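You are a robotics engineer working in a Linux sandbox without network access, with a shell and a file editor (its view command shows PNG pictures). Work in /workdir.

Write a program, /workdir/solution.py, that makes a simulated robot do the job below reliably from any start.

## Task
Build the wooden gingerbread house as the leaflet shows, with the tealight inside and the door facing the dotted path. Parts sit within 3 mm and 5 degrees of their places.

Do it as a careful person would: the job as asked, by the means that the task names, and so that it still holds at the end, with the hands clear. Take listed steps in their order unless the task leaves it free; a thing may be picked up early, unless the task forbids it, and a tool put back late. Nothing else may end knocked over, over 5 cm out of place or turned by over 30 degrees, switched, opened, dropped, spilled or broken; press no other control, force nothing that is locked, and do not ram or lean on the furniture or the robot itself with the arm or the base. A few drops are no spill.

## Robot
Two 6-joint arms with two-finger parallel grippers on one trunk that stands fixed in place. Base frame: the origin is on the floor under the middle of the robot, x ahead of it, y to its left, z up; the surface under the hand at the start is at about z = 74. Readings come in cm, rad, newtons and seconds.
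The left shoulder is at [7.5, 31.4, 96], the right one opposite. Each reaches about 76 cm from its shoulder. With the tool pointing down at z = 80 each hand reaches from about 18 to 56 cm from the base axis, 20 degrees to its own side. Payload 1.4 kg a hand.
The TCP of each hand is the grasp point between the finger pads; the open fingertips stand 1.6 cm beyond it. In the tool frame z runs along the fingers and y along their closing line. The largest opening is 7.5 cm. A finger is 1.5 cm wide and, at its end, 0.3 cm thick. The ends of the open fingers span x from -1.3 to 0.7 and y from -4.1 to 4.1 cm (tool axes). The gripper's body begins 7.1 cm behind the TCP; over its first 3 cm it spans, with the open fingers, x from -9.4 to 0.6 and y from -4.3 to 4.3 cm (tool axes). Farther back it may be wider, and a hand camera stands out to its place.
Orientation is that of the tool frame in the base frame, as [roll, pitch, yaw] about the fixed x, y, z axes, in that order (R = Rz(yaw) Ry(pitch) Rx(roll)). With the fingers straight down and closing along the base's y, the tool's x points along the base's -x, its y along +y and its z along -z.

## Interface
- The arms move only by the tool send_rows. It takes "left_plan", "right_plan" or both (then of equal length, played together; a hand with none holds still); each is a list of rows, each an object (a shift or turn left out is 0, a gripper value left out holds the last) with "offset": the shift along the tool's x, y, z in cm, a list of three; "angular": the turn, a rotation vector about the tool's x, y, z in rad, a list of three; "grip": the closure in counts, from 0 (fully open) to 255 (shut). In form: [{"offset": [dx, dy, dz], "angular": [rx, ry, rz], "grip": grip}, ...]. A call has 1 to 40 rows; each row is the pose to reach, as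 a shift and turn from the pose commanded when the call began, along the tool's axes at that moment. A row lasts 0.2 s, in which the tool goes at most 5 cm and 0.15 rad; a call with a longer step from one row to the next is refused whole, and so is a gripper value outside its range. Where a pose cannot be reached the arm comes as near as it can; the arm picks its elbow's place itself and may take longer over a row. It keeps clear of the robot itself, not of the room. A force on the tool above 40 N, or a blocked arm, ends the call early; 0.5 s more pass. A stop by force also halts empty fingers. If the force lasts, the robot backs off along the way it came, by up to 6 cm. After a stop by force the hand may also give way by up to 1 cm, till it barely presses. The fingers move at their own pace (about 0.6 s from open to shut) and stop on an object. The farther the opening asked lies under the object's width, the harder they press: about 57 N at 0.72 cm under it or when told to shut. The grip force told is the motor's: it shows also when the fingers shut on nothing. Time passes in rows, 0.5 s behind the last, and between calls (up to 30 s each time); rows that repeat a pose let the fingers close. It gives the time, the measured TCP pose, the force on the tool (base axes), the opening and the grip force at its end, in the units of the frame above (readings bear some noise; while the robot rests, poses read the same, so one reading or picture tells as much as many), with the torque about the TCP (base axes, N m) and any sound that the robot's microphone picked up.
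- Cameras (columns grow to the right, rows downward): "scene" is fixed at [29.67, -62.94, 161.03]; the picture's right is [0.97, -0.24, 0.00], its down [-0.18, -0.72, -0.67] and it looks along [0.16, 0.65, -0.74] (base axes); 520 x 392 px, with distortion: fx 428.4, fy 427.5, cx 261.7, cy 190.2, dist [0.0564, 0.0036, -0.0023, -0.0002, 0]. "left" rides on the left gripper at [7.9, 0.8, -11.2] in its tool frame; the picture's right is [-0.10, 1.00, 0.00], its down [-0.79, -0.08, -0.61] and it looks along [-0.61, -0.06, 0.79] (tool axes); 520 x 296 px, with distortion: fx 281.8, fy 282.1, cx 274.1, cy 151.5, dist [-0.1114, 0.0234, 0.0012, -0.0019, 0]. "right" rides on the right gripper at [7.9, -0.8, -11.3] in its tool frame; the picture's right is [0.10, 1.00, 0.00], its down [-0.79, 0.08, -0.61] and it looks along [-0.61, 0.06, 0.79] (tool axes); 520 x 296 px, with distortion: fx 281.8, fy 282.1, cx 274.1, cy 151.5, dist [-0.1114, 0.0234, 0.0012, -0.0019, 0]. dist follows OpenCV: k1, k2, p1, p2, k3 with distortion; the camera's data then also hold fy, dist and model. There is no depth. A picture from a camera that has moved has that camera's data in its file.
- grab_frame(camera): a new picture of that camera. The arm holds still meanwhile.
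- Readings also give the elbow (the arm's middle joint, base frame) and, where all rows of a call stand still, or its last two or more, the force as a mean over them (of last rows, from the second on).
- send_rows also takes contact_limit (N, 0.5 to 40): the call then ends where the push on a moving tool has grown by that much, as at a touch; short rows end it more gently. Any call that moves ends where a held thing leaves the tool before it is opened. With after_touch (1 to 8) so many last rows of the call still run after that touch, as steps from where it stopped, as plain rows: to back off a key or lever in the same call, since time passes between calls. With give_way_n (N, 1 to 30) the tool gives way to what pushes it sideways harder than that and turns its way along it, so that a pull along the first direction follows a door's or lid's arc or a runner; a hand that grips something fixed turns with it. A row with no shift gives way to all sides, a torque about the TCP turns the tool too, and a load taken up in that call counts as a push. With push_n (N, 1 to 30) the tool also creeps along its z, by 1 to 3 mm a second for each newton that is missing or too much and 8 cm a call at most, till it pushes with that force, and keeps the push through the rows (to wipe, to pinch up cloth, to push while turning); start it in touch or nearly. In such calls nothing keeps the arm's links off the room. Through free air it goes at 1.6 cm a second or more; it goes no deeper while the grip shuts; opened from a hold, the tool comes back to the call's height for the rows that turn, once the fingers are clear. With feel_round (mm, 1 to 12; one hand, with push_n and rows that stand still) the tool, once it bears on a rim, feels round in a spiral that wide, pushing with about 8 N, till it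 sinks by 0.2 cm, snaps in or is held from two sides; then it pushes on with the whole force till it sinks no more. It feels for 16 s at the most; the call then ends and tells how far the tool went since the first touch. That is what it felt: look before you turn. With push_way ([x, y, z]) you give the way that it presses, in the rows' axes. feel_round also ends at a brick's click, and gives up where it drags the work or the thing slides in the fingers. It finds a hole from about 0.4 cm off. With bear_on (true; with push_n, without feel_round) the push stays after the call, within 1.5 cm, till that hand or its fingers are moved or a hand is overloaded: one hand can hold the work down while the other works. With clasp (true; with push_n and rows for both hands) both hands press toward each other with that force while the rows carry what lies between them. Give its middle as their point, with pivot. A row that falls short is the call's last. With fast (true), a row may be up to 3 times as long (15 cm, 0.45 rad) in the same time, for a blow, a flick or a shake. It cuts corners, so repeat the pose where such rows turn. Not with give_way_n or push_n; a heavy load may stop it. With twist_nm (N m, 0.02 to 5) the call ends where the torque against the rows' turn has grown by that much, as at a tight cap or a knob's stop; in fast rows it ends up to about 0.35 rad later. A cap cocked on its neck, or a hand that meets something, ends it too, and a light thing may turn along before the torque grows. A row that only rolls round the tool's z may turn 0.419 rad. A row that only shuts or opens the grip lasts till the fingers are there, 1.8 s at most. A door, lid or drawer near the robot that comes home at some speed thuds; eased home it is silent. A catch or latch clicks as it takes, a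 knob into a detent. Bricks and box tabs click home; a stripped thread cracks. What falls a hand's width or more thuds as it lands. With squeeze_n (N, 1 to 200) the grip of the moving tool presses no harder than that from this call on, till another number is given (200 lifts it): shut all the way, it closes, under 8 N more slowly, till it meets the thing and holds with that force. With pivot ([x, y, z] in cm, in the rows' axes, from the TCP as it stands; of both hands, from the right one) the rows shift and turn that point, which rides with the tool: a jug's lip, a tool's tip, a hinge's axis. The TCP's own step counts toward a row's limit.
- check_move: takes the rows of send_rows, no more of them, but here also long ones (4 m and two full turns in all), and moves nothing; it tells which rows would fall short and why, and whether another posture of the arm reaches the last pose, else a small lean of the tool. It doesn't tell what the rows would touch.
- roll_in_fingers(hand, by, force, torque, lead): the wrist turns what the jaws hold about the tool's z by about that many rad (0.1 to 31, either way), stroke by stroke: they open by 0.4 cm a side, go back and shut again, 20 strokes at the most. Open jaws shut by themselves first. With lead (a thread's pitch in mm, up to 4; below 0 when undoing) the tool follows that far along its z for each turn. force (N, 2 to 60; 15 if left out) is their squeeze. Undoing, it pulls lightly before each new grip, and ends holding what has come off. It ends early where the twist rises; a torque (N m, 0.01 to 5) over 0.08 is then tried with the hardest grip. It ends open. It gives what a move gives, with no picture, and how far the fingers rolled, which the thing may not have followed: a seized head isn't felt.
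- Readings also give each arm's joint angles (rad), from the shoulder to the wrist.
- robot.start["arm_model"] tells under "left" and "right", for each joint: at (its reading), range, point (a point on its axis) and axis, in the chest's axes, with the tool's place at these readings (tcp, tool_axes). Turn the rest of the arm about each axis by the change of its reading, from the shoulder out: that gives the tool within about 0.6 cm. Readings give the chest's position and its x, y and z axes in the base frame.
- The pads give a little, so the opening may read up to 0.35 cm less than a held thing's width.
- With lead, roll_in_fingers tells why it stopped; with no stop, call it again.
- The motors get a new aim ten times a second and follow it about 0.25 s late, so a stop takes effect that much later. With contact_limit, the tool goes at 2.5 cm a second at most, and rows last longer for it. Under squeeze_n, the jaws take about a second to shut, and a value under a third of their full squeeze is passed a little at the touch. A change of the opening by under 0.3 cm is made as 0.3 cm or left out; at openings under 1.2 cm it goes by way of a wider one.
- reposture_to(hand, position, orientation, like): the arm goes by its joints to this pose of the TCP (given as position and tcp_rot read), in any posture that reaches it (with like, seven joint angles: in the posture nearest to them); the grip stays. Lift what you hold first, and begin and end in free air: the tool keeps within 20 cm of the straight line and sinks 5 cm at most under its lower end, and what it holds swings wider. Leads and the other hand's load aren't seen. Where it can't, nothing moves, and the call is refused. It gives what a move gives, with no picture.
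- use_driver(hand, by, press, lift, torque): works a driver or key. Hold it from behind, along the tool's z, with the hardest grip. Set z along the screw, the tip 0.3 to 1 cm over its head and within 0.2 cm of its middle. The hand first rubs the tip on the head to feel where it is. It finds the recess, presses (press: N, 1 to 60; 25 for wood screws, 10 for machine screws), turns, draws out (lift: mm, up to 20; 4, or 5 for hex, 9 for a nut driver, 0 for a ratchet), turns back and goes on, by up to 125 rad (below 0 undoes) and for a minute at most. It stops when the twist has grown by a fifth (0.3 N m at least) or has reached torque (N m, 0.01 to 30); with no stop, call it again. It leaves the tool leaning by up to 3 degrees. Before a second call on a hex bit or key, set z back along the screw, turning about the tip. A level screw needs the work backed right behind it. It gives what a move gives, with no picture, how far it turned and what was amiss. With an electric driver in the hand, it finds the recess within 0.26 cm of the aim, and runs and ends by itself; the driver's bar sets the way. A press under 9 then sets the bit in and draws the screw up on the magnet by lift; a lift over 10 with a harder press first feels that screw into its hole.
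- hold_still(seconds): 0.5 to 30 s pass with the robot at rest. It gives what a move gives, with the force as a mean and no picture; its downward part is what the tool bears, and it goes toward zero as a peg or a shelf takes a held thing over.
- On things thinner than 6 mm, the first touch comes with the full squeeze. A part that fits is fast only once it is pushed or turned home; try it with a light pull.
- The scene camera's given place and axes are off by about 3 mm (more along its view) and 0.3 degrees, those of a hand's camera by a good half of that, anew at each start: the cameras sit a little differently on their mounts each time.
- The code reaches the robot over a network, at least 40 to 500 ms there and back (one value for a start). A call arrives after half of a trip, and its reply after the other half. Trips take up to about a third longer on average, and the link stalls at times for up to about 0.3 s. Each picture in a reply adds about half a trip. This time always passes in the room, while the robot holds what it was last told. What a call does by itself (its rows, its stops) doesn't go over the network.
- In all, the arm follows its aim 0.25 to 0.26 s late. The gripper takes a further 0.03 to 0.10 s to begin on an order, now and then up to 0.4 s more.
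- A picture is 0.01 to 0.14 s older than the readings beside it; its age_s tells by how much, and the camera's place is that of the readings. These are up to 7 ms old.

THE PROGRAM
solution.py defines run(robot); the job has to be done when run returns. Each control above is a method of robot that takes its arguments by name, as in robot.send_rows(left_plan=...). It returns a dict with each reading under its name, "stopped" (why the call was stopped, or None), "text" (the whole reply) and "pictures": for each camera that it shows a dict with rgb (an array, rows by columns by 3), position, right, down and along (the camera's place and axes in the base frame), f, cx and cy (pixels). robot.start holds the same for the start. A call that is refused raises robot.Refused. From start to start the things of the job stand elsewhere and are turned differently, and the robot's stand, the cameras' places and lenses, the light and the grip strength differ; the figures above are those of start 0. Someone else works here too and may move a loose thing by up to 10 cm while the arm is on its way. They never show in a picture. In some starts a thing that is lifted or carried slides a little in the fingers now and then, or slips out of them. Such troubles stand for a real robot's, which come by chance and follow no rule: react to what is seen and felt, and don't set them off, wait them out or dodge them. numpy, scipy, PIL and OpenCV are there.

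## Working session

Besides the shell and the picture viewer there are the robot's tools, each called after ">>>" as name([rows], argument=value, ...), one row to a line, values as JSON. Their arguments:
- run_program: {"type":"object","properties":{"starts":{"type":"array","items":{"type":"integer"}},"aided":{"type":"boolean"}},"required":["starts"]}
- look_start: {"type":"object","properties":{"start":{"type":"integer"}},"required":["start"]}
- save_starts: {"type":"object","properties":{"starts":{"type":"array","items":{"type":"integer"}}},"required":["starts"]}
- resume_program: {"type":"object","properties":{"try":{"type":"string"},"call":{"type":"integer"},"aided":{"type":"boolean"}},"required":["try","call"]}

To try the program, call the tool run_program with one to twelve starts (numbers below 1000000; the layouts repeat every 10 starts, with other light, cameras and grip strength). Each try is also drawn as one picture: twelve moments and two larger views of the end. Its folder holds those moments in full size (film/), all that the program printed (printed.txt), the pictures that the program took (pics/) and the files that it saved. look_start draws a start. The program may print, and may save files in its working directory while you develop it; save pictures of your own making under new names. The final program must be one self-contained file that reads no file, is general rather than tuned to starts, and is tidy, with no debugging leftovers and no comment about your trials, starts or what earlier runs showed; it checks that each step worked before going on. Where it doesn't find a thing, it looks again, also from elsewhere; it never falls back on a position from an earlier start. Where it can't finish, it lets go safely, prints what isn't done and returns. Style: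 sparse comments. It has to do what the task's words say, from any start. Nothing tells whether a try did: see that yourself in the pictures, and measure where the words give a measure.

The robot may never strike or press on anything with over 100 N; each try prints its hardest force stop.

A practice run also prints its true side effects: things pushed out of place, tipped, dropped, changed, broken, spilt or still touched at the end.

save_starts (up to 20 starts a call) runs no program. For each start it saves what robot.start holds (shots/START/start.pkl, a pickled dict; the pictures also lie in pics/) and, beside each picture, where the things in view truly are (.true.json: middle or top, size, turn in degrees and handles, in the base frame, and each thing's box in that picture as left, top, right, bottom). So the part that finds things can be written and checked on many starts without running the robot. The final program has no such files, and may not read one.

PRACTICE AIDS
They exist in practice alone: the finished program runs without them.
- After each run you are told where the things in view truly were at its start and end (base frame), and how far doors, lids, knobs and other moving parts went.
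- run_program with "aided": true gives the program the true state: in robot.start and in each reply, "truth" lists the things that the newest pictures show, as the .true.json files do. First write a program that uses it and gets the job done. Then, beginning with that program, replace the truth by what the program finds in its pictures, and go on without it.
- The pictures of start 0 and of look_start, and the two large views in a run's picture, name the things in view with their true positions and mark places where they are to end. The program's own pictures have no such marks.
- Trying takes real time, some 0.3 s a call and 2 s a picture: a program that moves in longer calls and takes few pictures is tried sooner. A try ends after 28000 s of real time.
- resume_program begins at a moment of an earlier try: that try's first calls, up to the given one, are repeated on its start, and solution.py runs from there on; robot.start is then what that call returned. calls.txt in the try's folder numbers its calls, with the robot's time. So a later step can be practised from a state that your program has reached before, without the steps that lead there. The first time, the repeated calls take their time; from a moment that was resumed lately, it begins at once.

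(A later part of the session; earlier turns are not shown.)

View /workdir/my/a.png

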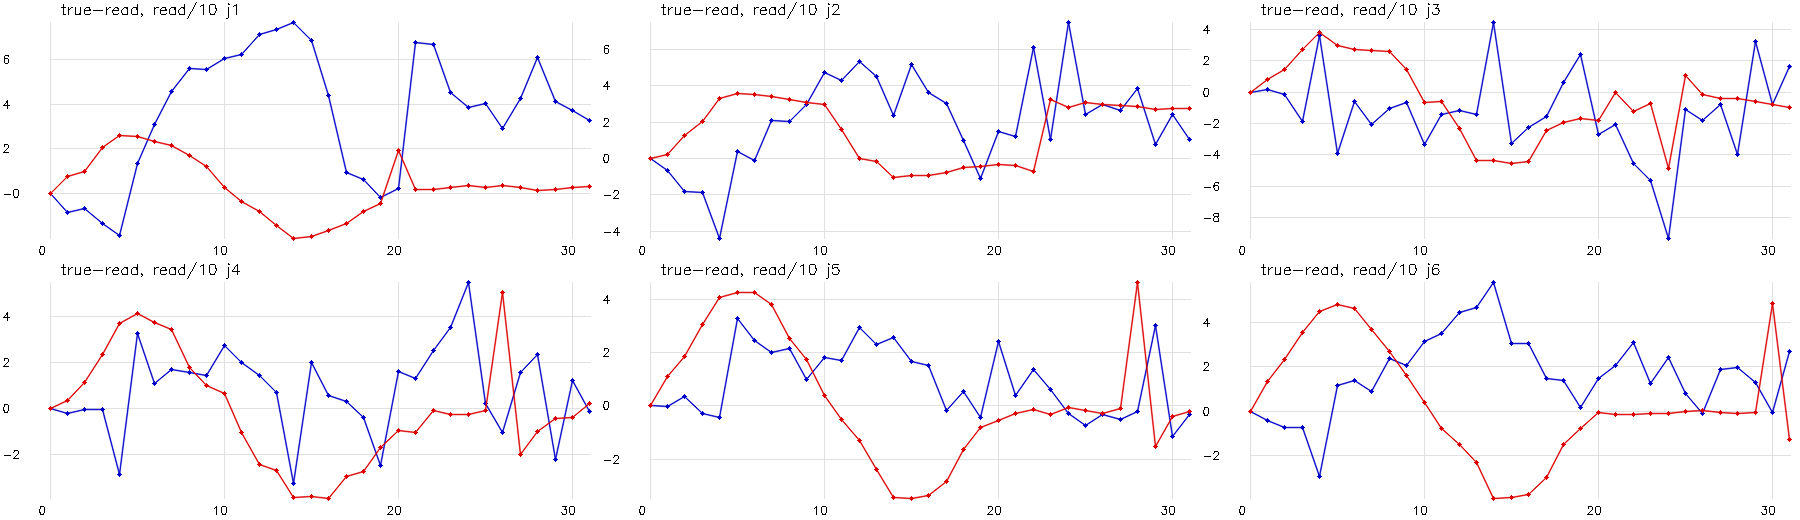

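```bash
cd /workdir; ls; ls src my runs; wc -l src/* my/*.py; cat src/a_geom.py src/b_render.py
```

```text
my
pics
runs
shots
solution.py
src
start0
my:
PB.pkl
PF.pkl
a.png
basecams.pkl
crop.py
dev.py
flip.py
geo.py
kin.py
models0.py
mont.py
plot.py
scenes.png
showlog.py
toolposes.pkl
x2.py
x3.py
x4.py
x5.py
xlib.py

runs:
002_start1
003_start0
004_start0
005_start1
006_start7
007_start2
007_start7
008_start1
009_start0

src:
a_geom.py
b_render.py
d_fit.py
e_kin.py
   66 src/a_geom.py
  150 src/b_render.py
  202 src/d_fit.py
   77 src/e_kin.py
   18 my/crop.py
   91 my/dev.py
    5 my/flip.py
   30 my/geo.py
   44 my/kin.py
   44 my/models0.py
   13 my/mont.py
   17 my/plot.py
    9 my/showlog.py
   18 my/x2.py
   53 my/x3.py
   24 my/x4.py
   27 my/x5.py
   57 my/xlib.py
  945 total
import itertools

import cv2
import numpy as np
from scipy.spatial import ConvexHull
from scipy.spatial.transform import Rotation

# Lengths are in cm; a pose is a 4 x 4 matrix.
DEG = np.pi / 180
EX, EY, EZ = np.eye(3)
norm = np.linalg.norm


def unit(v):
    return np.asarray(v, float) / norm(v)


def skew(v):
    return np.array([[0, -v[2], v[1]], [v[2], 0, -v[0]], [-v[1], v[0], 0]])


def turn(vector):
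    return cv2.Rodrigues(np.asarray(vector, float))[0]


def turn_of(R):
    return Rotation.from_matrix(R[:3, :3]).as_rotvec()


def pose(R=np.eye(3), p=(0, 0, 0)):
    T = np.eye(4)
    T[:3, :3], T[:3, 3] = R, p
    return T


def shift(x=0, y=0, z=0):
    return pose(p=(x, y, z))


def spin(axis, degrees):
    return pose(turn(np.multiply(axis, degrees * DEG)))


def inv(T):
    return pose(T[:3, :3].T, -T[:3, :3].T @ T[:3, 3])


def apply(T, points):
    return np.asarray(points) @ T[:3, :3].T + T[:3, 3]


def gap(A, B):
    """Shift and turn, in base axes, that lead from pose B to pose A."""
    return np.r_[A[:3, 3] - B[:3, 3], turn_of(A[:3, :3] @ B[:3, :3].T)]


def nudged(T, step):
    return pose(turn(step[3:]) @ T[:3, :3], T[:3, 3] + step[:3])


def heading(T):
    return np.arctan2(T[1, 0], T[0, 0]) / DEG


def lean(T):
    return np.arccos(np.clip(T[2, 2], -1, 1)) / DEG


# ---------------------------------------------------------------- drawing known shapes

class Block:
    """The convex hull of some points."""

    def __init__(self, points, colour, paint=(), hole=None):
        hull = ConvexHull(np.array(points, float))
        planes = hull.equations[np.unique(hull.equations.round(4), axis=0, return_index=True)[1]]
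        self.corners, self.normals, self.offsets = hull.points[hull.vertices], planes[:, :3], -planes[:, 3]
        self.colour, self.paint, self.hole = colour, paint, hole

    def cast(self, origin, R, rays):
        room = self.offsets - self.normals @ origin
        front = room < 0
        if not front.any():
            return np.zeros(0, int), np.zeros(0), np.zeros((0, 3))
        near = (self.normals @ R / room[:, None]).astype(np.float32)
        entry = near[front] @ rays
        first = entry.min(0)
        hit = np.flatnonzero(first > np.maximum((near[~front] @ rays).max(0), 1e-4))
        return hit, 1 / first[hit], self.normals[front][entry[:, hit].argmin(0)]

    def distance(self, points):
        return (points @ self.normals.T - self.offsets).max(-1)


class Turned:
    """A cone, cylinder or ball about an upright axis: radius squared = a + b z + c z z."""

    def __init__(self, z0, z1, r0, r1, colour, paint=(), hole=None, at=(0, 0), belly=None):
        heights = [z0, (z0 + z1) / 2, z1]
        radii = np.array([r0, belly or (r0 + r1) / 2, r1])
        self.square, self.span = np.polyfit(heights, radii ** 2, 2), (z0, z1)
        self.centre, r = np.array([*at, 0.]), radii.max()
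        self.corners = self.centre + list(itertools.product((-r, r), (-r, r), self.span))
        self.colour, self.paint, self.hole = colour, paint, hole

    def cast(self, origin, R, rays):
        (c, b, a), (z0, z1) = self.square, self.span
        (x, y, z), (dx, dy, dz) = origin - self.centre, R @ rays
        A = dx * dx + dy * dy - c * dz * dz
        B = x * dx + y * dy - (c * z + b / 2) * dz
        with np.errstate(all='ignore'):
            side = (-B - np.sqrt(B * B - A * (x * x + y * y - a - b * z - c * z * z))) / A
            height = z + side * dz
            side[~((height >= z0) & (height <= z1) & (side > 0))] = np.inf
            end = z1 if z > z1 else z0
            cap = (end - z) / dz
            inside = (x + cap * dx) ** 2 + (y + cap * dy) ** 2 <= a + b * end + c * end * end
            cap[~(inside & (cap > 0) & (not z0 < z < z1))] = np.inf
        hit = np.flatnonzero(np.minimum(side, cap) < np.inf)
        depth, flat = np.minimum(side, cap)[hit], (cap < side)[hit]
        normal = np.c_[x + depth * dx[hit], y + depth * dy[hit], -b / 2 - c * (z + depth * dz[hit])]
        normal[flat] = EZ if z > z1 else -EZ
        return hit, depth, normal / (norm(normal, axis=1)[:, None] + 1e-9)

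    def distance(self, points):
        x, y, z = np.moveaxis(points - self.centre, -1, 0)
        level = np.clip(z, *self.span)
        radial = np.hypot(x, y) - np.sqrt(np.maximum(np.polyval(self.square, level), 0))
        return np.maximum(radial, np.maximum(z - self.span[1], self.span[0] - z))


def box(x, y, z, colour, **more):
    return Block(list(itertools.product(x, y, z)), colour, **more)


def ball(z, r, colour, **more):
    return Turned(z - r, z + r, 0, 0, colour, belly=r, **more)


class Lens:
    FINE = 2
    known = {}

    def __init__(self, picture):
        self.size = picture['rgb'].shape[:2]
        self.K = np.array([[picture['f'], 0, picture['cx']], [0, picture['fy'], picture['cy']], [0, 0, 1]])
        self.dist = np.array(picture['dist'], float)
        # Scattered sample points keep straight edges from snapping to the pixel grid.
        grid = np.mgrid[:self.size[0] * self.FINE, :self.size[1] * self.FINE][::-1]
        spots = (grid + .5 + np.random.default_rng(0).uniform(-.5, .5, grid.shape)) / self.FINE - .5
        self.grid = self.rays(spots.reshape(2, -1).T).T.reshape(3, *grid.shape[1:]).astype(np.float32)

    @classmethod
    def of(cls, picture):
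        key = (picture['f'], picture['cx'], picture['cy'], *picture['dist'])
        if key not in cls.known:
            cls.known[key] = cls(picture)
        return cls.known[key]

    def rays(self, pixels):
        flat = cv2.undistortPoints(np.reshape(pixels, (-1, 1, 2)).astype(float), self.K, self.dist)[:, 0]
        return np.c_[flat, np.ones(len(flat))]

    def pixels(self, points):
        depth = np.maximum(points[..., 2], .05)
        x, y = np.clip(points[..., 0] / depth, -1.6, 1.6), np.clip(points[..., 1] / depth, -1.2, 1.2)
        k1, k2, p1, p2 = self.dist[:4]
        r = x * x + y * y
        gain = 1 + k1 * r + k2 * r * r
        u = x * gain + 2 * p1 * x * y + p2 * (r + 2 * x * x)
        v = y * gain + 2 * p2 * x * y + p1 * (r + 2 * y * y)
        return np.stack([self.K[0, 0] * u + self.K[0, 2], self.K[1, 1] * v + self.K[1, 2]], -1)

    def window(self, points, margin):
        """Rows and columns of the fine grid that hold these points."""
        spots = (self.pixels(points) + .5) * self.FINE
        limit = np.array(self.size[::-1]) * self.FINE
        (x0, y0), (x1, y1) = np.clip([spots.min(0) - margin, spots.max(0) + margin], 0, limit).astype(int)
        return (y0, y1, x0, x1) if points[:, 2].max() > .5 else (0, 0, 0, 0)


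def draw(lens, camera, bodies, window=None):
    """Colour, depth and body number on the lens's fine grid; bodies are (solids, pose)."""
    shape = lens.grid.shape[1:]
    colour, depth = np.empty((*shape, 3), np.float32), np.full(shape, 1e3, np.float32)
    colour[:] = CLOTH
    owner = np.full(shape, -1, np.int16)
    top, bottom, left, right = window or (0, shape[0], 0, shape[1])
    for number, (solids, T) in enumerate(bodies):
        eye = inv(T) @ camera
        origin, R = eye[:3, 3], eye[:3, :3]
        for solid in solids:
            y0, y1, x0, x1 = lens.window((solid.corners - origin) @ R, 6)
            y0, y1, x0, x1 = max(y0, top), min(y1, bottom), max(x0, left), min(x1, right)
            if y1 <= y0 or x1 <= x0:
                continue
            rays = lens.grid[:, y0:y1, x0:x1].reshape(3, -1)
            hit, far, normal = solid.cast(origin, R, rays)
            at = (y0 + hit // (x1 - x0)) * shape[1] + x0 + hit % (x1 - x0)
            seen = far < depth.ravel()[at]
            hit, far, at, shade = hit[seen], far[seen], at[seen], .76 + .24 * (normal @ T[2, :3])[seen]
            tint = np.tile(np.float32(solid.colour), (len(hit), 1))
            if solid.paint or solid.hole:
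                way = R @ rays[:, hit]
                spot = (origin[:, None] + way * far).astype(np.float32)
                for covers, dye in solid.paint:
                    tint[covers(*spot)] = dye
                if solid.hole:
                    inside, dye = solid.hole
                    back = np.where(way[2] < 0, solid.corners[:, 2].min(), solid.corners[:, 2].max())
                    mouth = inside(*spot[:2])
                    tint[mouth] = dye
                    keep = ~(mouth & inside(*(spot + way * (back - spot[2]) / way[2])[:2]))
                    far, at, shade, tint = far[keep], at[keep], shade[keep], tint[keep]
            colour.reshape(-1, 3)[at], depth.ravel()[at], owner.ravel()[at] = tint * shade[:, None], far, number
    return colour, depth, owner
```

```bash
cd /workdir; cat src/d_fit.py src/e_kin.py
```

```text
# ---------------------------------------------------------------- fitting shapes to pictures

OPPONENT = np.float32([[.5, 1.1, .6], [.5, -1.1, .6], [.5, 0, -1.2]]) / np.float32(SNOW)[:, None]
PROFILE = np.arange(-3, 3.1, .5)


class Frame:
    """A pose that is known only roughly; spread is in its own axes, in cm and degrees."""

    def __init__(self, T, spread=None):
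        self.T = T
        self.loosen(spread)

    def loosen(self, spread):
        self.prior, self.error = self.T, np.zeros(6)
        self.stiff = None if spread is None else np.diag(1 / np.multiply(spread, [1, 1, 1, DEG, DEG, DEG]) ** 2)
        return self


def placed(chain):
    T = np.eye(4)
    for frame in chain:
        T = T @ frame.T
    return T


class Body:
    """Solids at the end of a chain of frames; one that isn't tracked only hides others."""

    def __init__(self, solids, *chain, tracked=True):
        self.solids, self.chain, self.tracked = solids, chain, tracked
        self.edges = self.matched = 0

    @property
    def T(self):
        return placed(self.chain)

    @property
    def share(self):
        return self.matched / max(self.edges, 1)

    def corners(self):
        return apply(self.T, np.vstack([solid.corners for solid in self.solids]))


def balanced(rgb):
    """The picture with the table cloth brought to its known colour."""
    rgb = rgb.astype(np.float32)
    small = cv2.resize(rgb, None, fx=.25, fy=.25, interpolation=cv2.INTER_AREA).reshape(-1, 3)
    red, green, blue = small.T
    cloth = small[(blue > 1.02 * red) & (green > 1.08 * red) & (blue > .85 * green) & (green > 45)]
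    if len(cloth) < 150:
        return rgb
    return rgb * (np.float32(CLOTH) / np.median(cloth[cloth[:, 1] >= np.median(cloth[:, 1])], axis=0))


class View:
    def __init__(self, picture, *chain):
        self.lens, self.chain, self.rgb = Lens.of(picture), chain, balanced(picture['rgb'])
        self.tones, self.blur = self.rgb @ OPPONENT, .9

    @property
    def T(self):
        return placed(self.chain)

    def pixels(self, points):
        return self.lens.pixels(apply(inv(self.T), points))


def sampled(image, spots):
    spots = spots.astype(np.float32)
    return cv2.remap(image, spots[..., 0], spots[..., 1], cv2.INTER_LINEAR, borderMode=cv2.BORDER_REPLICATE)


class Edges:
    """The colour edges that the tracked bodies should show in a view, each with its profile."""

    def __init__(self, view, bodies, most=350):
        self.view, self.bodies, fine, camera = view, bodies, Lens.FINE, view.T
        corners = np.vstack([body.corners() for body in bodies if body.tracked])
        window = y0, y1, x0, x1 = view.lens.window(apply(inv(camera), corners), 16)
        self.owner = np.zeros(0, int)
        if min(y1 - y0, x1 - x0) < 24:
            return
        drawn = draw(view.lens, camera, [(body.solids, body.T) for body in bodies], window)
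        colour, depth, owner = (layer[y0:y1, x0:x1] for layer in drawn)
        tones = cv2.transform(colour, OPPONENT.T)
        soft = cv2.GaussianBlur(tones, (0, 0), view.blur * fine)

        size = np.ones((1, 3), np.float32)
        steps = [cv2.transform(cv2.absdiff(tones[:-1, :-1], other), size) > .42
                 for other in (tones[1:, :-1], tones[:-1, 1:])]
        row, col = np.nonzero((steps[0] | steps[1])[7:-7, 7:-7])
        row, col = row + 7, col + 7
        down = steps[0][row, col]
        nearer = depth[row + down, col + ~down] < depth[row, col]
        front = row + (down & nearer), col + (~down & nearer)
        tracked = np.array([body.tracked for body in bodies] + [False])
        cells = (row // 4 * 1000 + col // 4) * len(tracked) + owner[front]
        keep = np.random.default_rng(0).permutation(np.unique(cells, return_index=True)[1])
        keep = keep[tracked[owner[front][keep]]]
        keep = np.concatenate([keep[owner[front][keep] == n][:most] for n in range(len(bodies))])
        if not len(keep):
            return
        spot = np.c_[col + ~down / 2, row + down / 2][keep]
        far, owner = depth[front][keep], owner[front][keep]

        around = spot[:, None] + np.array(list(itertools.product((-2, 0, 2), repeat=2)))
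        gx, gy = (sampled(soft, around + e) - sampled(soft, around - e) for e in np.eye(2))
        a, b = (gx * gx - gy * gy).sum((1, 2)), 2 * (gx * gy).sum((1, 2))
        angle = np.arctan2(b, a) / 2
        normal = np.c_[np.cos(angle), np.sin(angle)]
        profile = sampled(soft, spot[:, None] + fine * PROFILE[:, None] * normal[:, None])
        profile -= profile.mean(1, keepdims=True)
        strength = norm(profile, axis=(1, 2))
        good = (np.hypot(a, b) > .7 * (gx * gx + gy * gy).sum((1, 2))) & (strength > .3)
        if not good.any():
            return
        self.owner, self.normal, self.strength = owner[good], normal[good], strength[good]
        self.profile = profile[good] / self.strength[:, None, None]
        self.spot = (spot[good] + (x0, y0) + .5) / fine - .5
        self.local = apply(camera, view.lens.rays(self.spot) * far[good, None])
        for n in np.unique(self.owner):
            self.local[self.owner == n] = apply(inv(bodies[n].T), self.local[self.owner == n])

    def points(self):
        poses = np.array([body.T for body in self.bodies])[self.owner]
        return np.einsum('nij,nj->ni', poses[:, :3, :3], self.local) + poses[:, :3, 3]

    def match(self, reach):
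        """Looks along each edge's normal, up to reach pixels, for its profile."""
        here = self.view.pixels(self.points())
        moves = np.arange(-reach, reach + .1, .5)
        line = np.arange(PROFILE[0] - reach, PROFILE[-1] + reach + .1, .5)
        strip = sampled(self.view.tones, here[:, None] + line[:, None] * self.normal[:, None])
        pieces = np.lib.stride_tricks.sliding_window_view(strip, len(PROFILE), axis=1)
        overlap = np.einsum('nmcp,npc->nm', pieces, self.profile)
        power = np.einsum('nmcp,nmcp->nm', pieces, pieces) - (pieces.sum(3) ** 2).sum(2) / len(PROFILE)
        alike = overlap / np.sqrt(np.maximum(power, 0) + (.15 * self.strength[:, None]) ** 2)
        score = alike * np.clip(overlap / self.strength[:, None] / .5, 0, 1) - .15 * (moves / reach) ** 2
        index, best = np.arange(len(here)), np.clip(score.argmax(1), 1, len(moves) - 2)
        before, peak, after = (alike[index, best + k] for k in (-1, 0, 1))
        move = moves[best] + .25 * np.clip((after - before) / np.maximum(2 * peak - before - after, 1e-4), -2, 2)
        self.goal = here + move[:, None] * self.normal
        inside = ((self.goal > 2) & (self.goal < np.array(self.view.lens.size[::-1]) - 3)).all(1)
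        self.weight = np.clip((score[index, best] - .55) / .3, 0, 1) * np.minimum(self.strength, 1.2) * inside

    def misses(self):
        return ((self.view.pixels(self.points()) - self.goal) * self.normal).sum(1)

    def slopes(self, frames):
        """How each edge moves in the picture as each frame shifts and turns in its own axes."""
        points = self.points()
        here = self.view.pixels(points)
        pull = np.stack([((self.view.pixels(points + .01 * e) - here) * self.normal).sum(1) / .01
                         for e in np.eye(3)], 1)
        J = np.zeros((len(points), len(frames), 6))
        chains = [(self.view.chain, -1, slice(None))]
        chains += [(self.bodies[n].chain, 1, self.owner == n) for n in np.unique(self.owner)]
        for chain, sign, mine in chains:
            for k, frame in enumerate(chain):
                if frame in frames:
                    T = placed(chain[:k + 1])
                    both = np.c_[pull[mine] @ T[:3, :3], np.cross(points[mine] - T[:3, 3], pull[mine]) @ T[:3, :3]]
                    J[mine, frames.index(frame)] += sign * both
        return J.reshape(len(points), -1)


def fit(views, bodies, rounds=((8, 5), (4, 2.5), (2,))):
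    """Moves the loose frames till the bodies' edges lie on those of the pictures."""
    frames = list(dict.fromkeys(f for item in views + bodies for f in item.chain if f.stiff is not None))
    sets = []
    for reaches in rounds:
        sets = [edges for edges in (Edges(view, bodies) for view in views) if len(edges.owner)]
        for reach in reaches:
            for edges in sets:
                edges.match(reach)
            for scale in (.5 * reach, .25 * reach, .2 * reach):
                settle(frames, sets, scale)
    for n, body in enumerate(bodies):
        body.edges = sum((edges.owner == n).sum() for edges in sets)
        body.matched = sum(((edges.owner == n) & (edges.weight > .1) & (abs(edges.misses()) < 1)).sum()
                           for edges in sets)
    return sets


def settle(frames, sets, scale):
    H, g = np.zeros((6 * len(frames),) * 2), np.zeros(6 * len(frames))
    for k, frame in enumerate(frames):
        off, mine = inv(frame.prior) @ frame.T, slice(6 * k, 6 * k + 6)
        H[mine, mine], g[mine] = frame.stiff, frame.stiff @ np.r_[off[:3, 3], turn_of(off)]
    for edges in sets:
        miss, J = edges.misses(), edges.slopes(frames)
        # Neighbouring edge points err together, so each counts for little.
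        weight = edges.weight / (1 + (miss / scale) ** 2) / (1 + scale) ** 2
        H += J.T @ (J * weight[:, None])
        g += J.T @ (miss * weight)
    cover = np.linalg.inv(H)
    for frame, step, error in zip(frames, (-cover @ g).reshape(-1, 6), np.sqrt(np.diag(cover)).reshape(-1, 6)):
        frame.T, frame.error = frame.T @ pose(turn(step[3:]), step[:3]), error


# ---------------------------------------------------------------- the arms' geometry

JOINTS = [0, 1, 3, 4, 5, 6]
SQUARE = np.array([0, 0, 1, 1, 1, 0]) * np.pi / 2
DOWN = np.diag([-1., 1, -1])


def about(axis, angle):
    K, angle = skew(axis), np.asarray(angle)[..., None, None]
    return np.eye(3) + np.sin(angle) * K + (1 - np.cos(angle)) * (K @ K)


def aimed(yaw=0, pitch=0, roll=0, twist=0):
    """A hand that points down, then leans ahead by pitch and to its left by roll."""
    return spin(EZ, yaw) @ spin(EY, -pitch) @ spin(EX, roll) @ spin(EZ, twist) @ pose(DOWN)


class Linkage:
    """Both ways between joint angles and tool poses, for whole arrays of them."""

    def __init__(self, start, side):
        model = start['arm_model'][side]
        T = pose(np.transpose(start['chest axes']), start['chest position'])
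        points, axes = [], []
        for k, angle in zip(JOINTS, SQUARE):
            point, axis = np.array(model['point'][k]), unit(model['axis'][k])
            points.append(apply(T, point))
            axes.append(T[:3, :3] @ axis)
            R = turn(axis * (angle - model['at'][k]))
            T = T @ pose(R, point - R @ point)
        flat = np.array([1, 0, 1])
        self.range = np.array(model['range'])[JOINTS]
        self.sign = np.sign([axes[0][2], axes[4][0], axes[5][2]])
        self.foot = points[0]
        wrist = np.array([points[5][0], points[3][1], points[4][2]])
        self.links = np.diff([*points[:4], wrist], axis=0) * flat
        self.hand = DOWN @ (apply(T, model['tcp']) - wrist) * flat

    def frames(self, q):
        """The places of foot, shoulder, elbow, wrist and hand joint, and the links' turns."""
        q = np.moveaxis(np.asarray(q) - SQUARE, -1, 0)
        swing = about(EZ, self.sign[0] * q[0])
        turns = [swing] + [swing @ about(EY, angle) for angle in np.cumsum(q[1:4], axis=0)]
        steps = [R @ link for R, link in zip(turns, self.links)]
        places = self.foot + np.cumsum([0 * steps[0]] + steps, axis=0)
        turns.append(turns[-1] @ about(EX, self.sign[1] * q[4]))
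        turns.append(turns[-1] @ about(EZ, self.sign[2] * q[5]) @ DOWN)
        return places, turns

    def tool(self, q):
        places, turns = self.frames(q)
        T = np.zeros(turns[-1].shape[:-2] + (4, 4))
        T[..., :3, :3], T[..., :3, 3], T[..., 3, 3] = turns[-1], places[-1] + turns[-1] @ self.hand, 1
        return T

    def joints(self, T):
        """Elbow up; not a number where the pose is too far."""
        R = T[..., :3, :3]
        wrist = T[..., :3, 3] - R @ self.hand - self.foot
        swing = np.arctan2(wrist[..., 1], wrist[..., 0])
        M = about(EZ, -swing) @ R @ DOWN
        pitch = np.arctan2(M[..., 0, 2], M[..., 2, 2])
        roll, twist = -np.arcsin(np.clip(M[..., 1, 2], -1, 1)), np.arctan2(M[..., 1, 0], M[..., 1, 1])
        first, upper, fore, last = self.links[:, 2] + 1j * self.links[:, 0]
        span = wrist[..., 2] + 1j * np.hypot(wrist[..., 0], wrist[..., 1]) - first - last * np.exp(1j * pitch)
        with np.errstate(invalid='ignore'):
            bend = np.arccos((abs(span) ** 2 - abs(upper) ** 2 - abs(fore) ** 2) / (2 * abs(upper * fore)))
            elbow = bend - np.angle(fore / upper)
            shoulder = np.angle(span / (upper + fore * np.exp(1j * elbow)))
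        q = [self.sign[0] * swing, shoulder, elbow, pitch - shoulder - elbow, self.sign[1] * roll, self.sign[2] * twist]
        return np.stack(q, -1) + SQUARE

    def slopes(self, q):
        T = self.tool(q)
        return np.transpose([gap(moved, T) / 1e-4 for moved in self.tool(q + 1e-4 * np.eye(6))])
```

```bash
cd /workdir; cat my/dev.py my/models0.py my/geo.py my/showlog.py my/mont.py my/crop.py
```

```text
import sys,pickle,json,time
sys.path.insert(0,'/workdir')
for f in ('src/a_geom.py','src/b_render.py','my/models0.py','src/d_fit.py','src/e_kin.py'): exec(compile(open('/workdir/'+f).read(),f,'exec'))
from my.mont import mont
from my.showlog import pics
from my.geo import ortho,grid
from my.plot import panel
np.set_printoptions(precision=2,suppress=True,linewidth=170)
def campose(p): return pose(Rotation.from_matrix(np.array([p['right'],p['down'],p['along']]).T).as_matrix(),p['position'])
def truth(start,name):
    o={}
    for s in (start%10,start%10+10):
      for c in ('scene','left','right'):
        for t in json.load(open(f'/workdir/shots/{s}/pics/000_{c}.true.json'))['things']:
            if name in t['name']: o[tuple(t['centre'])]=t
    return [shift(*t['centre'][:2],t['foot_top_z'][0])@spin(EZ,t['yaw']) for t in o.values()]
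def bgr(a): return np.ascontiguousarray(np.clip(a,0,255).astype(np.uint8)[::-1,::-1,::-1])

def overlay(view,bodies,k=2,sets=None):
    c,d,o=draw(view.lens,view.T,[(b.solids,b.T) for b in bodies])
    im=cv2.resize(view.rgb,None,fx=2,fy=2,interpolation=cv2.INTER_CUBIC)
    if sets is None:
        e=(np.abs(np.diff(c,axis=0,append=0)).sum(2)>60)|(np.abs(np.diff(c,axis=1,append=0)).sum(2)>60)
        im[e]=.35*im[e]+.65*np.array([0,255,255])
    if k!=2: im=cv2.resize(im,None,fx=k/2,fy=k/2,interpolation=cv2.INTER_AREA if k<2 else cv2.INTER_LINEAR)
    im=np.ascontiguousarray(im)
    for E in sets or []:
        if E.view is view:
            for u,w,m in zip(view.pixels(E.points()),E.weight,E.misses()):
                cv2.circle(im,tuple(((u+.5)*k).astype(int).tolist()),1,(0,255,0) if w>.1 and abs(m)<1 else (255,255,0) if w>.1 else (255,0,255),-1)
    return bgr(im)
def coarse(view,bodies,R=26):
    # image-shift search as a camera turn
    E=Edges(view,bodies)
    if not len(E.owner): return 0
    best=[]
    sh=np.array(list(itertools.product(np.arange(-R,R+1,2.),repeat=2)))
    k=np.arange(len(E.owner))[:250]
    a=sampled(view.tones,E.spot[k][None]+sh[:,None]+2*E.normal[k])-sampled(view.tones,E.spot[k][None]+sh[:,None]-2*E.normal[k])
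    t=E.profile[k,-3]-E.profile[k,2];t/=norm(t,axis=1)[:,None]+.1
    sc=np.clip((a*t).sum(2)/np.sqrt((a*a).sum(2)+.03),0,1)**2
    s=sh[sc.mean(1).argmax()];f=view.lens.K[0,0]
    view.chain[-1].T=view.chain[-1].T@pose(turn([s[1]/f,-s[0]/f,0]))
    return s
def soft_of(view,bodies):
    c,d,o=draw(view.lens,view.T,[(b.solids,b.T) for b in bodies])
    return cv2.GaussianBlur(cv2.transform(c,OPPONENT.T),(0,0),view.blur*2)
def refine(cases,mk,P,names,iters=3,reach=2,h=.05,sig=.3,hs={}):
    """cases: (views, bodies, bodies using mk (or (body,fn)))"""
    P=dict(P);P0=dict(P)
    def use(M,mine):
        for b in mine:
            if isinstance(b,tuple): b[0].solids=b[1](M)
            else: b.solids=M
    for it in range(iters):
        M=mk(P);H=np.eye(len(names))/sig**2;g=np.array([P[n]-P0[n] for n in names])/sig**2;rs=[];sh=[]
        Ms=[[mk({**P,n:P[n]+s*hs.get(n,h)}) for s in(-1,1)] for n in names]
        for views,bodies,mine in cases:
            use(M,mine);S=fit(views,bodies,((reach+1,reach),(reach,)))
            sh.append(np.mean([(b[0] if isinstance(b,tuple) else b).share for b in mine]))
            frames=list(dict.fromkeys(f for item in views+bodies for f in item.chain if f.stiff is not None))
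            A=[];r=[];w=[]
            for E in S:
                line=((E.spot+.5)*2-.5)[:,None]+2*PROFILE[:,None]*E.normal[:,None]
                s0=soft_of(E.view,bodies);dt=(sampled(s0,line+.5*E.normal[:,None])-sampled(s0,line-.5*E.normal[:,None]))*2
                dt-=dt.mean(1,keepdims=True);J=[]
                for n,ms in zip(names,Ms):
                    t=[]
                    for m in ms: use(m,mine);t.append(sampled(soft_of(E.view,bodies),line))
                    J.append(-((t[1]-t[0])*dt).sum((1,2))/((dt*dt).sum((1,2))+1e-6)/(2*hs.get(n,h)))
                use(M,mine)
                m=E.misses();A.append(np.c_[np.array(J).T,E.slopes(frames)]);r.append(m);w.append(E.weight/(1+(m/(.3*reach))**2))
            if not A: continue
            A=np.vstack(A);r=np.concatenate(r);w=np.concatenate(w);rs.append(np.abs(r[w>.05]))
            F=A.T@(A*w[:,None]);f=A.T@(r*w);k=len(names)
            for j,fr in enumerate(frames):
                off=inv(fr.prior)@fr.T;s=slice(k+6*j,k+6*j+6);F[s,s]+=fr.stiff;f[s]+=fr.stiff@np.r_[off[:3,3],turn_of(off)]
            G=F[:k,k:]@np.linalg.inv(F[k:,k:]);H+=F[:k,:k]-G@F[k:,:k];g+=f[:k]-G@f[k:]
        C=np.linalg.inv(H);d=-C@g
        for n,x in zip(names,d):P[n]=float(P[n]+np.clip(x,-.25,.25))
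        print('it',it,'med',np.median(np.concatenate(rs)).round(3),'share',np.mean(sh).round(2),'maxstep',np.abs(d).max().round(3))
    print(' '.join('%s=%.3f(%.0f)'%(n,P[n],1000*s) for n,s in zip(names,np.sqrt(np.diag(C)))))
    for c in cases: use(mk(P),c[2])
    return P
def mount(h):
    s=1 if h=='left' else -1
    return pose(Rotation.from_matrix([[-.0975*s,-.787,-.609],[.995,-.077*s,-.060*s],[0,-.6115,.791]]).as_matrix(),(7.88,.78*s,-11.28))
def start(s): return pickle.load(open(f'/workdir/shots/{s}/start.pkl','rb'))
def calib_mount(h,items):
    X=Frame(mount(h),[.17,.17,.17,.2,.2,.2])
    fit([View(p,X) for p in items],hand_bodies(7.5),((6,4),(2,),(2,)));return X.T
CLOTH=(82,100,106);SNOW=(190,178,160);RED=(135,28,26);GREEN=(34,72,42);WOOD=(175,135,80)
BROWN=(140,78,38);YELLOW=(215,165,60);DARK=(52,50,48)
def mk_base(p):
    a=np.linspace(0,np.pi/2,7)
    def outline(inset,z):
        r=p['rad']-inset
        return [(sx*(10-p['rad']+r*np.cos(t)),p['cy']+sy*(p['hy']-p['rad']+r*np.sin(t)),z) for sx in(-1,1) for sy in (-1,1) for t in a]
    H=p['H']
    def dots(s): return lambda x,y,z:((x-s*p['dx'])**2+(np.abs(y-p['dy']+(s<0)*p['dstep']+p['dstep'])-p['dstep'])**2<p['dr']**2)
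    S=[Block(outline(p['bb'],0)+outline(0,p['bb'])+outline(0,H-p['bev'])+outline(p['bev'],H),SNOW,[(dots(1),RED),(dots(-1),GREEN)])]
    S.append(Turned(H,H+p['rh'],p['ro'],p['ro'],RED,hole=(lambda x,y:x*x+y*y<p['ri']**2,tuple(.7*np.array(RED)))))
    for at in ((-p['fx'],p['fy']),(p['fx'],p['fy']),(p['lx'],p['ly'])):
        S.append(Turned(H,H+p['ph'],p['pr'],p['pr'],WOOD,at=at))
    X0,X1,Y0,Y1,Z=p['X0'],p['X1'],p['Y0'],p['Y1'],p['Z']
    for sx in(-1,1):
        for sy in(-1,1):
            def stripes(x,y,z,sx=sx,sy=sy):
                u=np.where(sy*y>Y1-.01,-sy*(x-sx*(X0+X1)/2),sx*(y-sy*(Y0+Y1)/2))
                return ((sy*y>Y1-.01)|(sx*x>X1-.01))&(np.abs(u)<p['sw'])&(z<p['st'])&(z>p['sb'])&((z-p['sl']*u-p['sp'])%p['per']<p['duty'])
            S.append(box((sx*X0,sx*X1),(sy*Y0,sy*Y1),(H,Z),SNOW,paint=[(stripes,RED)]))
            S.append(box((sx*(X0-p['lip']),sx*X0),(sy*(Y1-p['lt']),sy*Y1),(H,Z),SNOW))
            S.append(box((sx*(X1-p['lt']),sx*X1),(sy*(Y0-p['lip']),sy*Y0),(H,Z),SNOW))
            S.append(box((sx*(X0-p['lip']),sx*X0),(sy*Y0,sy*(Y0+p['lt'])),(H,Z),SNOW))
            S.append(box((sx*X0,sx*(X0+p['lt'])),(sy*(Y0-p['lip']),sy*Y0),(H,Z),SNOW))
    return S
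PB=dict(rad=3.,cy=-2.75,hy=10.25,H=1.6,bev=.2,dx=.4,dy=-6.8,dstep=1.6,dr=.6,rh=.5,ro=2.35,ri=2.05,fx=7.2,fy=-9.8,lx=-3.1,ly=-11,ph=1.2,pr=.4,
 X0=4.1,X1=5.3,Y0=4.6,Y1=5.8,Z=7.6,lip=.5,lt=.25,sw=.6,st=7.3,sb=1.7,sl=.6,sp=0.,per=1.1,duty=.5)
def mk_finger(p):
    def ring(z,xa,xb,yi,yo,yb=None): return [(xa,yi,z),(xb,yi,z),(xb,yo,z),(xa,yo if yb is None else yb,z)]
    a=ring(p['z0'],p['xa0'],p['xb0'],p['yi0'],p['t0']);b=ring(p['z1'],p['xa1'],p['xb1'],p['yi1'],p['t1'],p['tb1']);c=ring(p['z2'],p['xa2'],p['xb2'],p['yi2'],p['t2'],p['tb2'])
    out=[]
    for s in(1,-1):
        m=np.array([1,s,1])
        out.append([Block(np.array(a+b)*m,DARK),Block(np.array(b+c)*m,DARK)])
    return out
PF=dict(z0=1.6,xa0=-.65,xb0=.5,yi0=0,t0=.3,z1=-.9,xa1=-2.9,xb1=.55,yi1=0,t1=.8,tb1=.6,z2=-5.2,xa2=-6.8,xb2=.65,yi2=.1,t2=2.2,tb2=1.5)
PF=dict(z0=1.6,xa0=-.65,xb0=.55,yi0=0.01,t0=.29,z1=-1.03,xa1=-2.87,xb1=.53,yi1=0.06,t1=.77,tb1=.6,z2=-4.6,xa2=-6.15,xb2=.56,yi2=.55,t2=2.23,tb2=1.5)
FING=mk_finger(PF)
def hand_bodies(w,*chain):
    f=[Body(M,*chain,Frame(shift(0,s*w/2))) for M,s in zip(FING,(1,-1))]
    top=[box((-9.4,.7),(-w/2-2.3,w/2+2.3),(-7.1,-5.8),DARK),box((-9.4,.7),(-4.4,4.4),(-10,-7.1),DARK)]+[box((-9.4,.7),(s*w/2,s*(w/2+2.4)),(-6,-4.5),DARK) for s in(1,-1)]
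    return f+[Body(top,*chain,Frame(np.eye(4)),tracked=False)]

PB.update(rad=2.5,H=1.6,bev=.16,bb=.16,dr=.63,rh=.56,ro=2.33,ri=2.01,fx=7.1,fy=-9.9,lx=-3.,ly=-11.,ph=1.25,pr=.4,X1=5.42,Y1=5.93,Z=7.6,sw=.6,st=7.07,sl=.62,sp=.33,per=1.108,duty=.51,lip=.45,lt=.3,sb=1.65)
import numpy as np, cv2, pickle, json
def ray(p,uv):
    K=np.array([[p['f'],0,p['cx']],[0,p['fy'],p['cy']],[0,0,1.]])
    n=cv2.undistortPoints(np.array(uv,float).reshape(-1,1,2),K,np.array(p['dist'],float)).reshape(-1,2)
    R=np.array([p['right'],p['down'],p['along']]).T
    return np.c_[n,np.ones(len(n))]@R.T
def tri(obs):
    A=np.zeros((3,3));b=np.zeros(3)
    for p,uv in obs:
        d=ray(p,uv)[0];d/=np.linalg.norm(d);M=np.eye(3)-np.outer(d,d);A+=M;b+=M@np.array(p['position'])
    return np.linalg.solve(A,b)
def proj(p,P,T=None):
    if T is None:
        R=np.array([p['right'],p['down'],p['along']]).T;c=np.array(p['position'])
    else: R=T[:3,:3];c=T[:3,3]
    X=(P-c)@R;x=X[...,0]/X[...,2];y=X[...,1]/X[...,2];k1,k2,p1,p2,k3=p['dist'];r=x*x+y*y
    f=1+k1*r+k2*r*r
    return np.stack([p['f']*(x*f+2*p1*x*y+p2*(r+2*x*x))+p['cx'],p['fy']*(y*f+p1*(r+2*y*y)+2*p2*x*y)+p['cy']],-1)
def ortho(p,O,U,V,ur,vr,k,T=None):
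    u=np.arange(ur[0],ur[1],1/k)+.5/k;v=np.arange(vr[1],vr[0],-1/k)-.5/k
    P=np.array(O)+u[None,:,None]*np.array(U)+v[:,None,None]*np.array(V)
    uv=proj(p,P,T).astype(np.float32)
    return cv2.remap(p['rgb'],uv[...,0],uv[...,1],cv2.INTER_CUBIC)
def grid(im,ur,vr,k,step=1):
    im=np.ascontiguousarray(np.clip(im,0,255).astype(np.uint8)[:,:,::-1]);o=im.copy()
    for u in np.arange(np.ceil(ur[0]/step)*step,ur[1],step):
        X=int((u-ur[0])*k);cv2.line(o,(X,0),(X,9999),(255,255,0),1);cv2.putText(im,'%g'%u,(X+1,12),0,.4,(0,255,255),1)
    for v in np.arange(np.ceil(vr[0]/step)*step,vr[1],step):
        Y=int((vr[1]-v)*k);cv2.line(o,(0,Y),(9999,Y),(255,255,0),1);cv2.putText(im,'%g'%v,(1,Y-2),0,.4,(0,255,255),1)
    return cv2.addWeighted(im,.75,o,.25,0)
import sys,pickle,cv2
sys.path.insert(0,'/workdir')
from my.mont import mont
def pics(run): return [e for e in pickle.load(open(f'/workdir/runs/{run}/log.pkl','rb')) if e['kind']=='pic']
if __name__=='__main__':
    P=pics(sys.argv[1]);idx=eval(sys.argv[4]) if len(sys.argv)>4 else range(len(P))
    idx=[i for i in idx if i<len(P)]
    mont([P[i]['pic']['rgb'][::-1,::-1,::-1].copy() for i in idx],int(sys.argv[2]),'/workdir/my/a.png',float(sys.argv[3]),[f"{i} {P[i]['tag']}" for i in idx])
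    print(len(P))
import sys,cv2,numpy as np
def mont(files,cols,out,scale=1,labels=None):
    ims=[cv2.imread(f) if isinstance(f,str) else f for f in files]
    ims=[cv2.resize(i,None,fx=scale,fy=scale,interpolation=cv2.INTER_CUBIC) for i in ims]
    h=max(i.shape[0] for i in ims); w=max(i.shape[1] for i in ims)
    rows=(len(ims)+cols-1)//cols
    M=np.zeros((rows*h,cols*w,3),np.uint8)
    for k,i in enumerate(ims):
        r,c=divmod(k,cols); M[r*h:r*h+i.shape[0],c*w:c*w+i.shape[1]]=i
        if labels: cv2.putText(M,str(labels[k]),(c*w+4,r*h+16),0,0.55,(0,255,255),2)
    cv2.imwrite(out,M)
if __name__=='__main__':
    mont(sys.argv[4:],int(sys.argv[2]),sys.argv[1],float(sys.argv[3]),[f.split('/')[-1][:-4] for f in sys.argv[4:]])
import sys,pickle,cv2,numpy as np
sys.path.insert(0,'/workdir')
from my.mont import mont
from my.showlog import pics
_c={}
def crop(run,i,cx,cy,w,h,k,grid=True):
    if run not in _c:_c[run]=pics(run)
    im=_c[run][i]['pic']['rgb'][::-1,::-1,::-1]
    x0=int(np.clip(cx-w//2,0,520-w));y0=int(np.clip(cy-h//2,0,296-h))
    c=cv2.resize(im[y0:y0+h,x0:x0+w],None,fx=k,fy=k,interpolation=cv2.INTER_LANCZOS4)
    if grid:
        for x in range((x0+9)//10*10,x0+w,10):
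            X=int((x-x0+.5)*k);cv2.line(c,(X,0),(X,6),(0,255,255),1)
            if x%20==0:cv2.putText(c,str(x),(X-12,18),0,.4,(0,255,255),1)
        for y in range((y0+9)//10*10,y0+h,10):
            Y=int((y-y0+.5)*k);cv2.line(c,(0,Y),(6,Y),(0,255,255),1)
            if y%20==0:cv2.putText(c,str(y),(8,Y+4),0,.4,(0,255,255),1)
    return c
```

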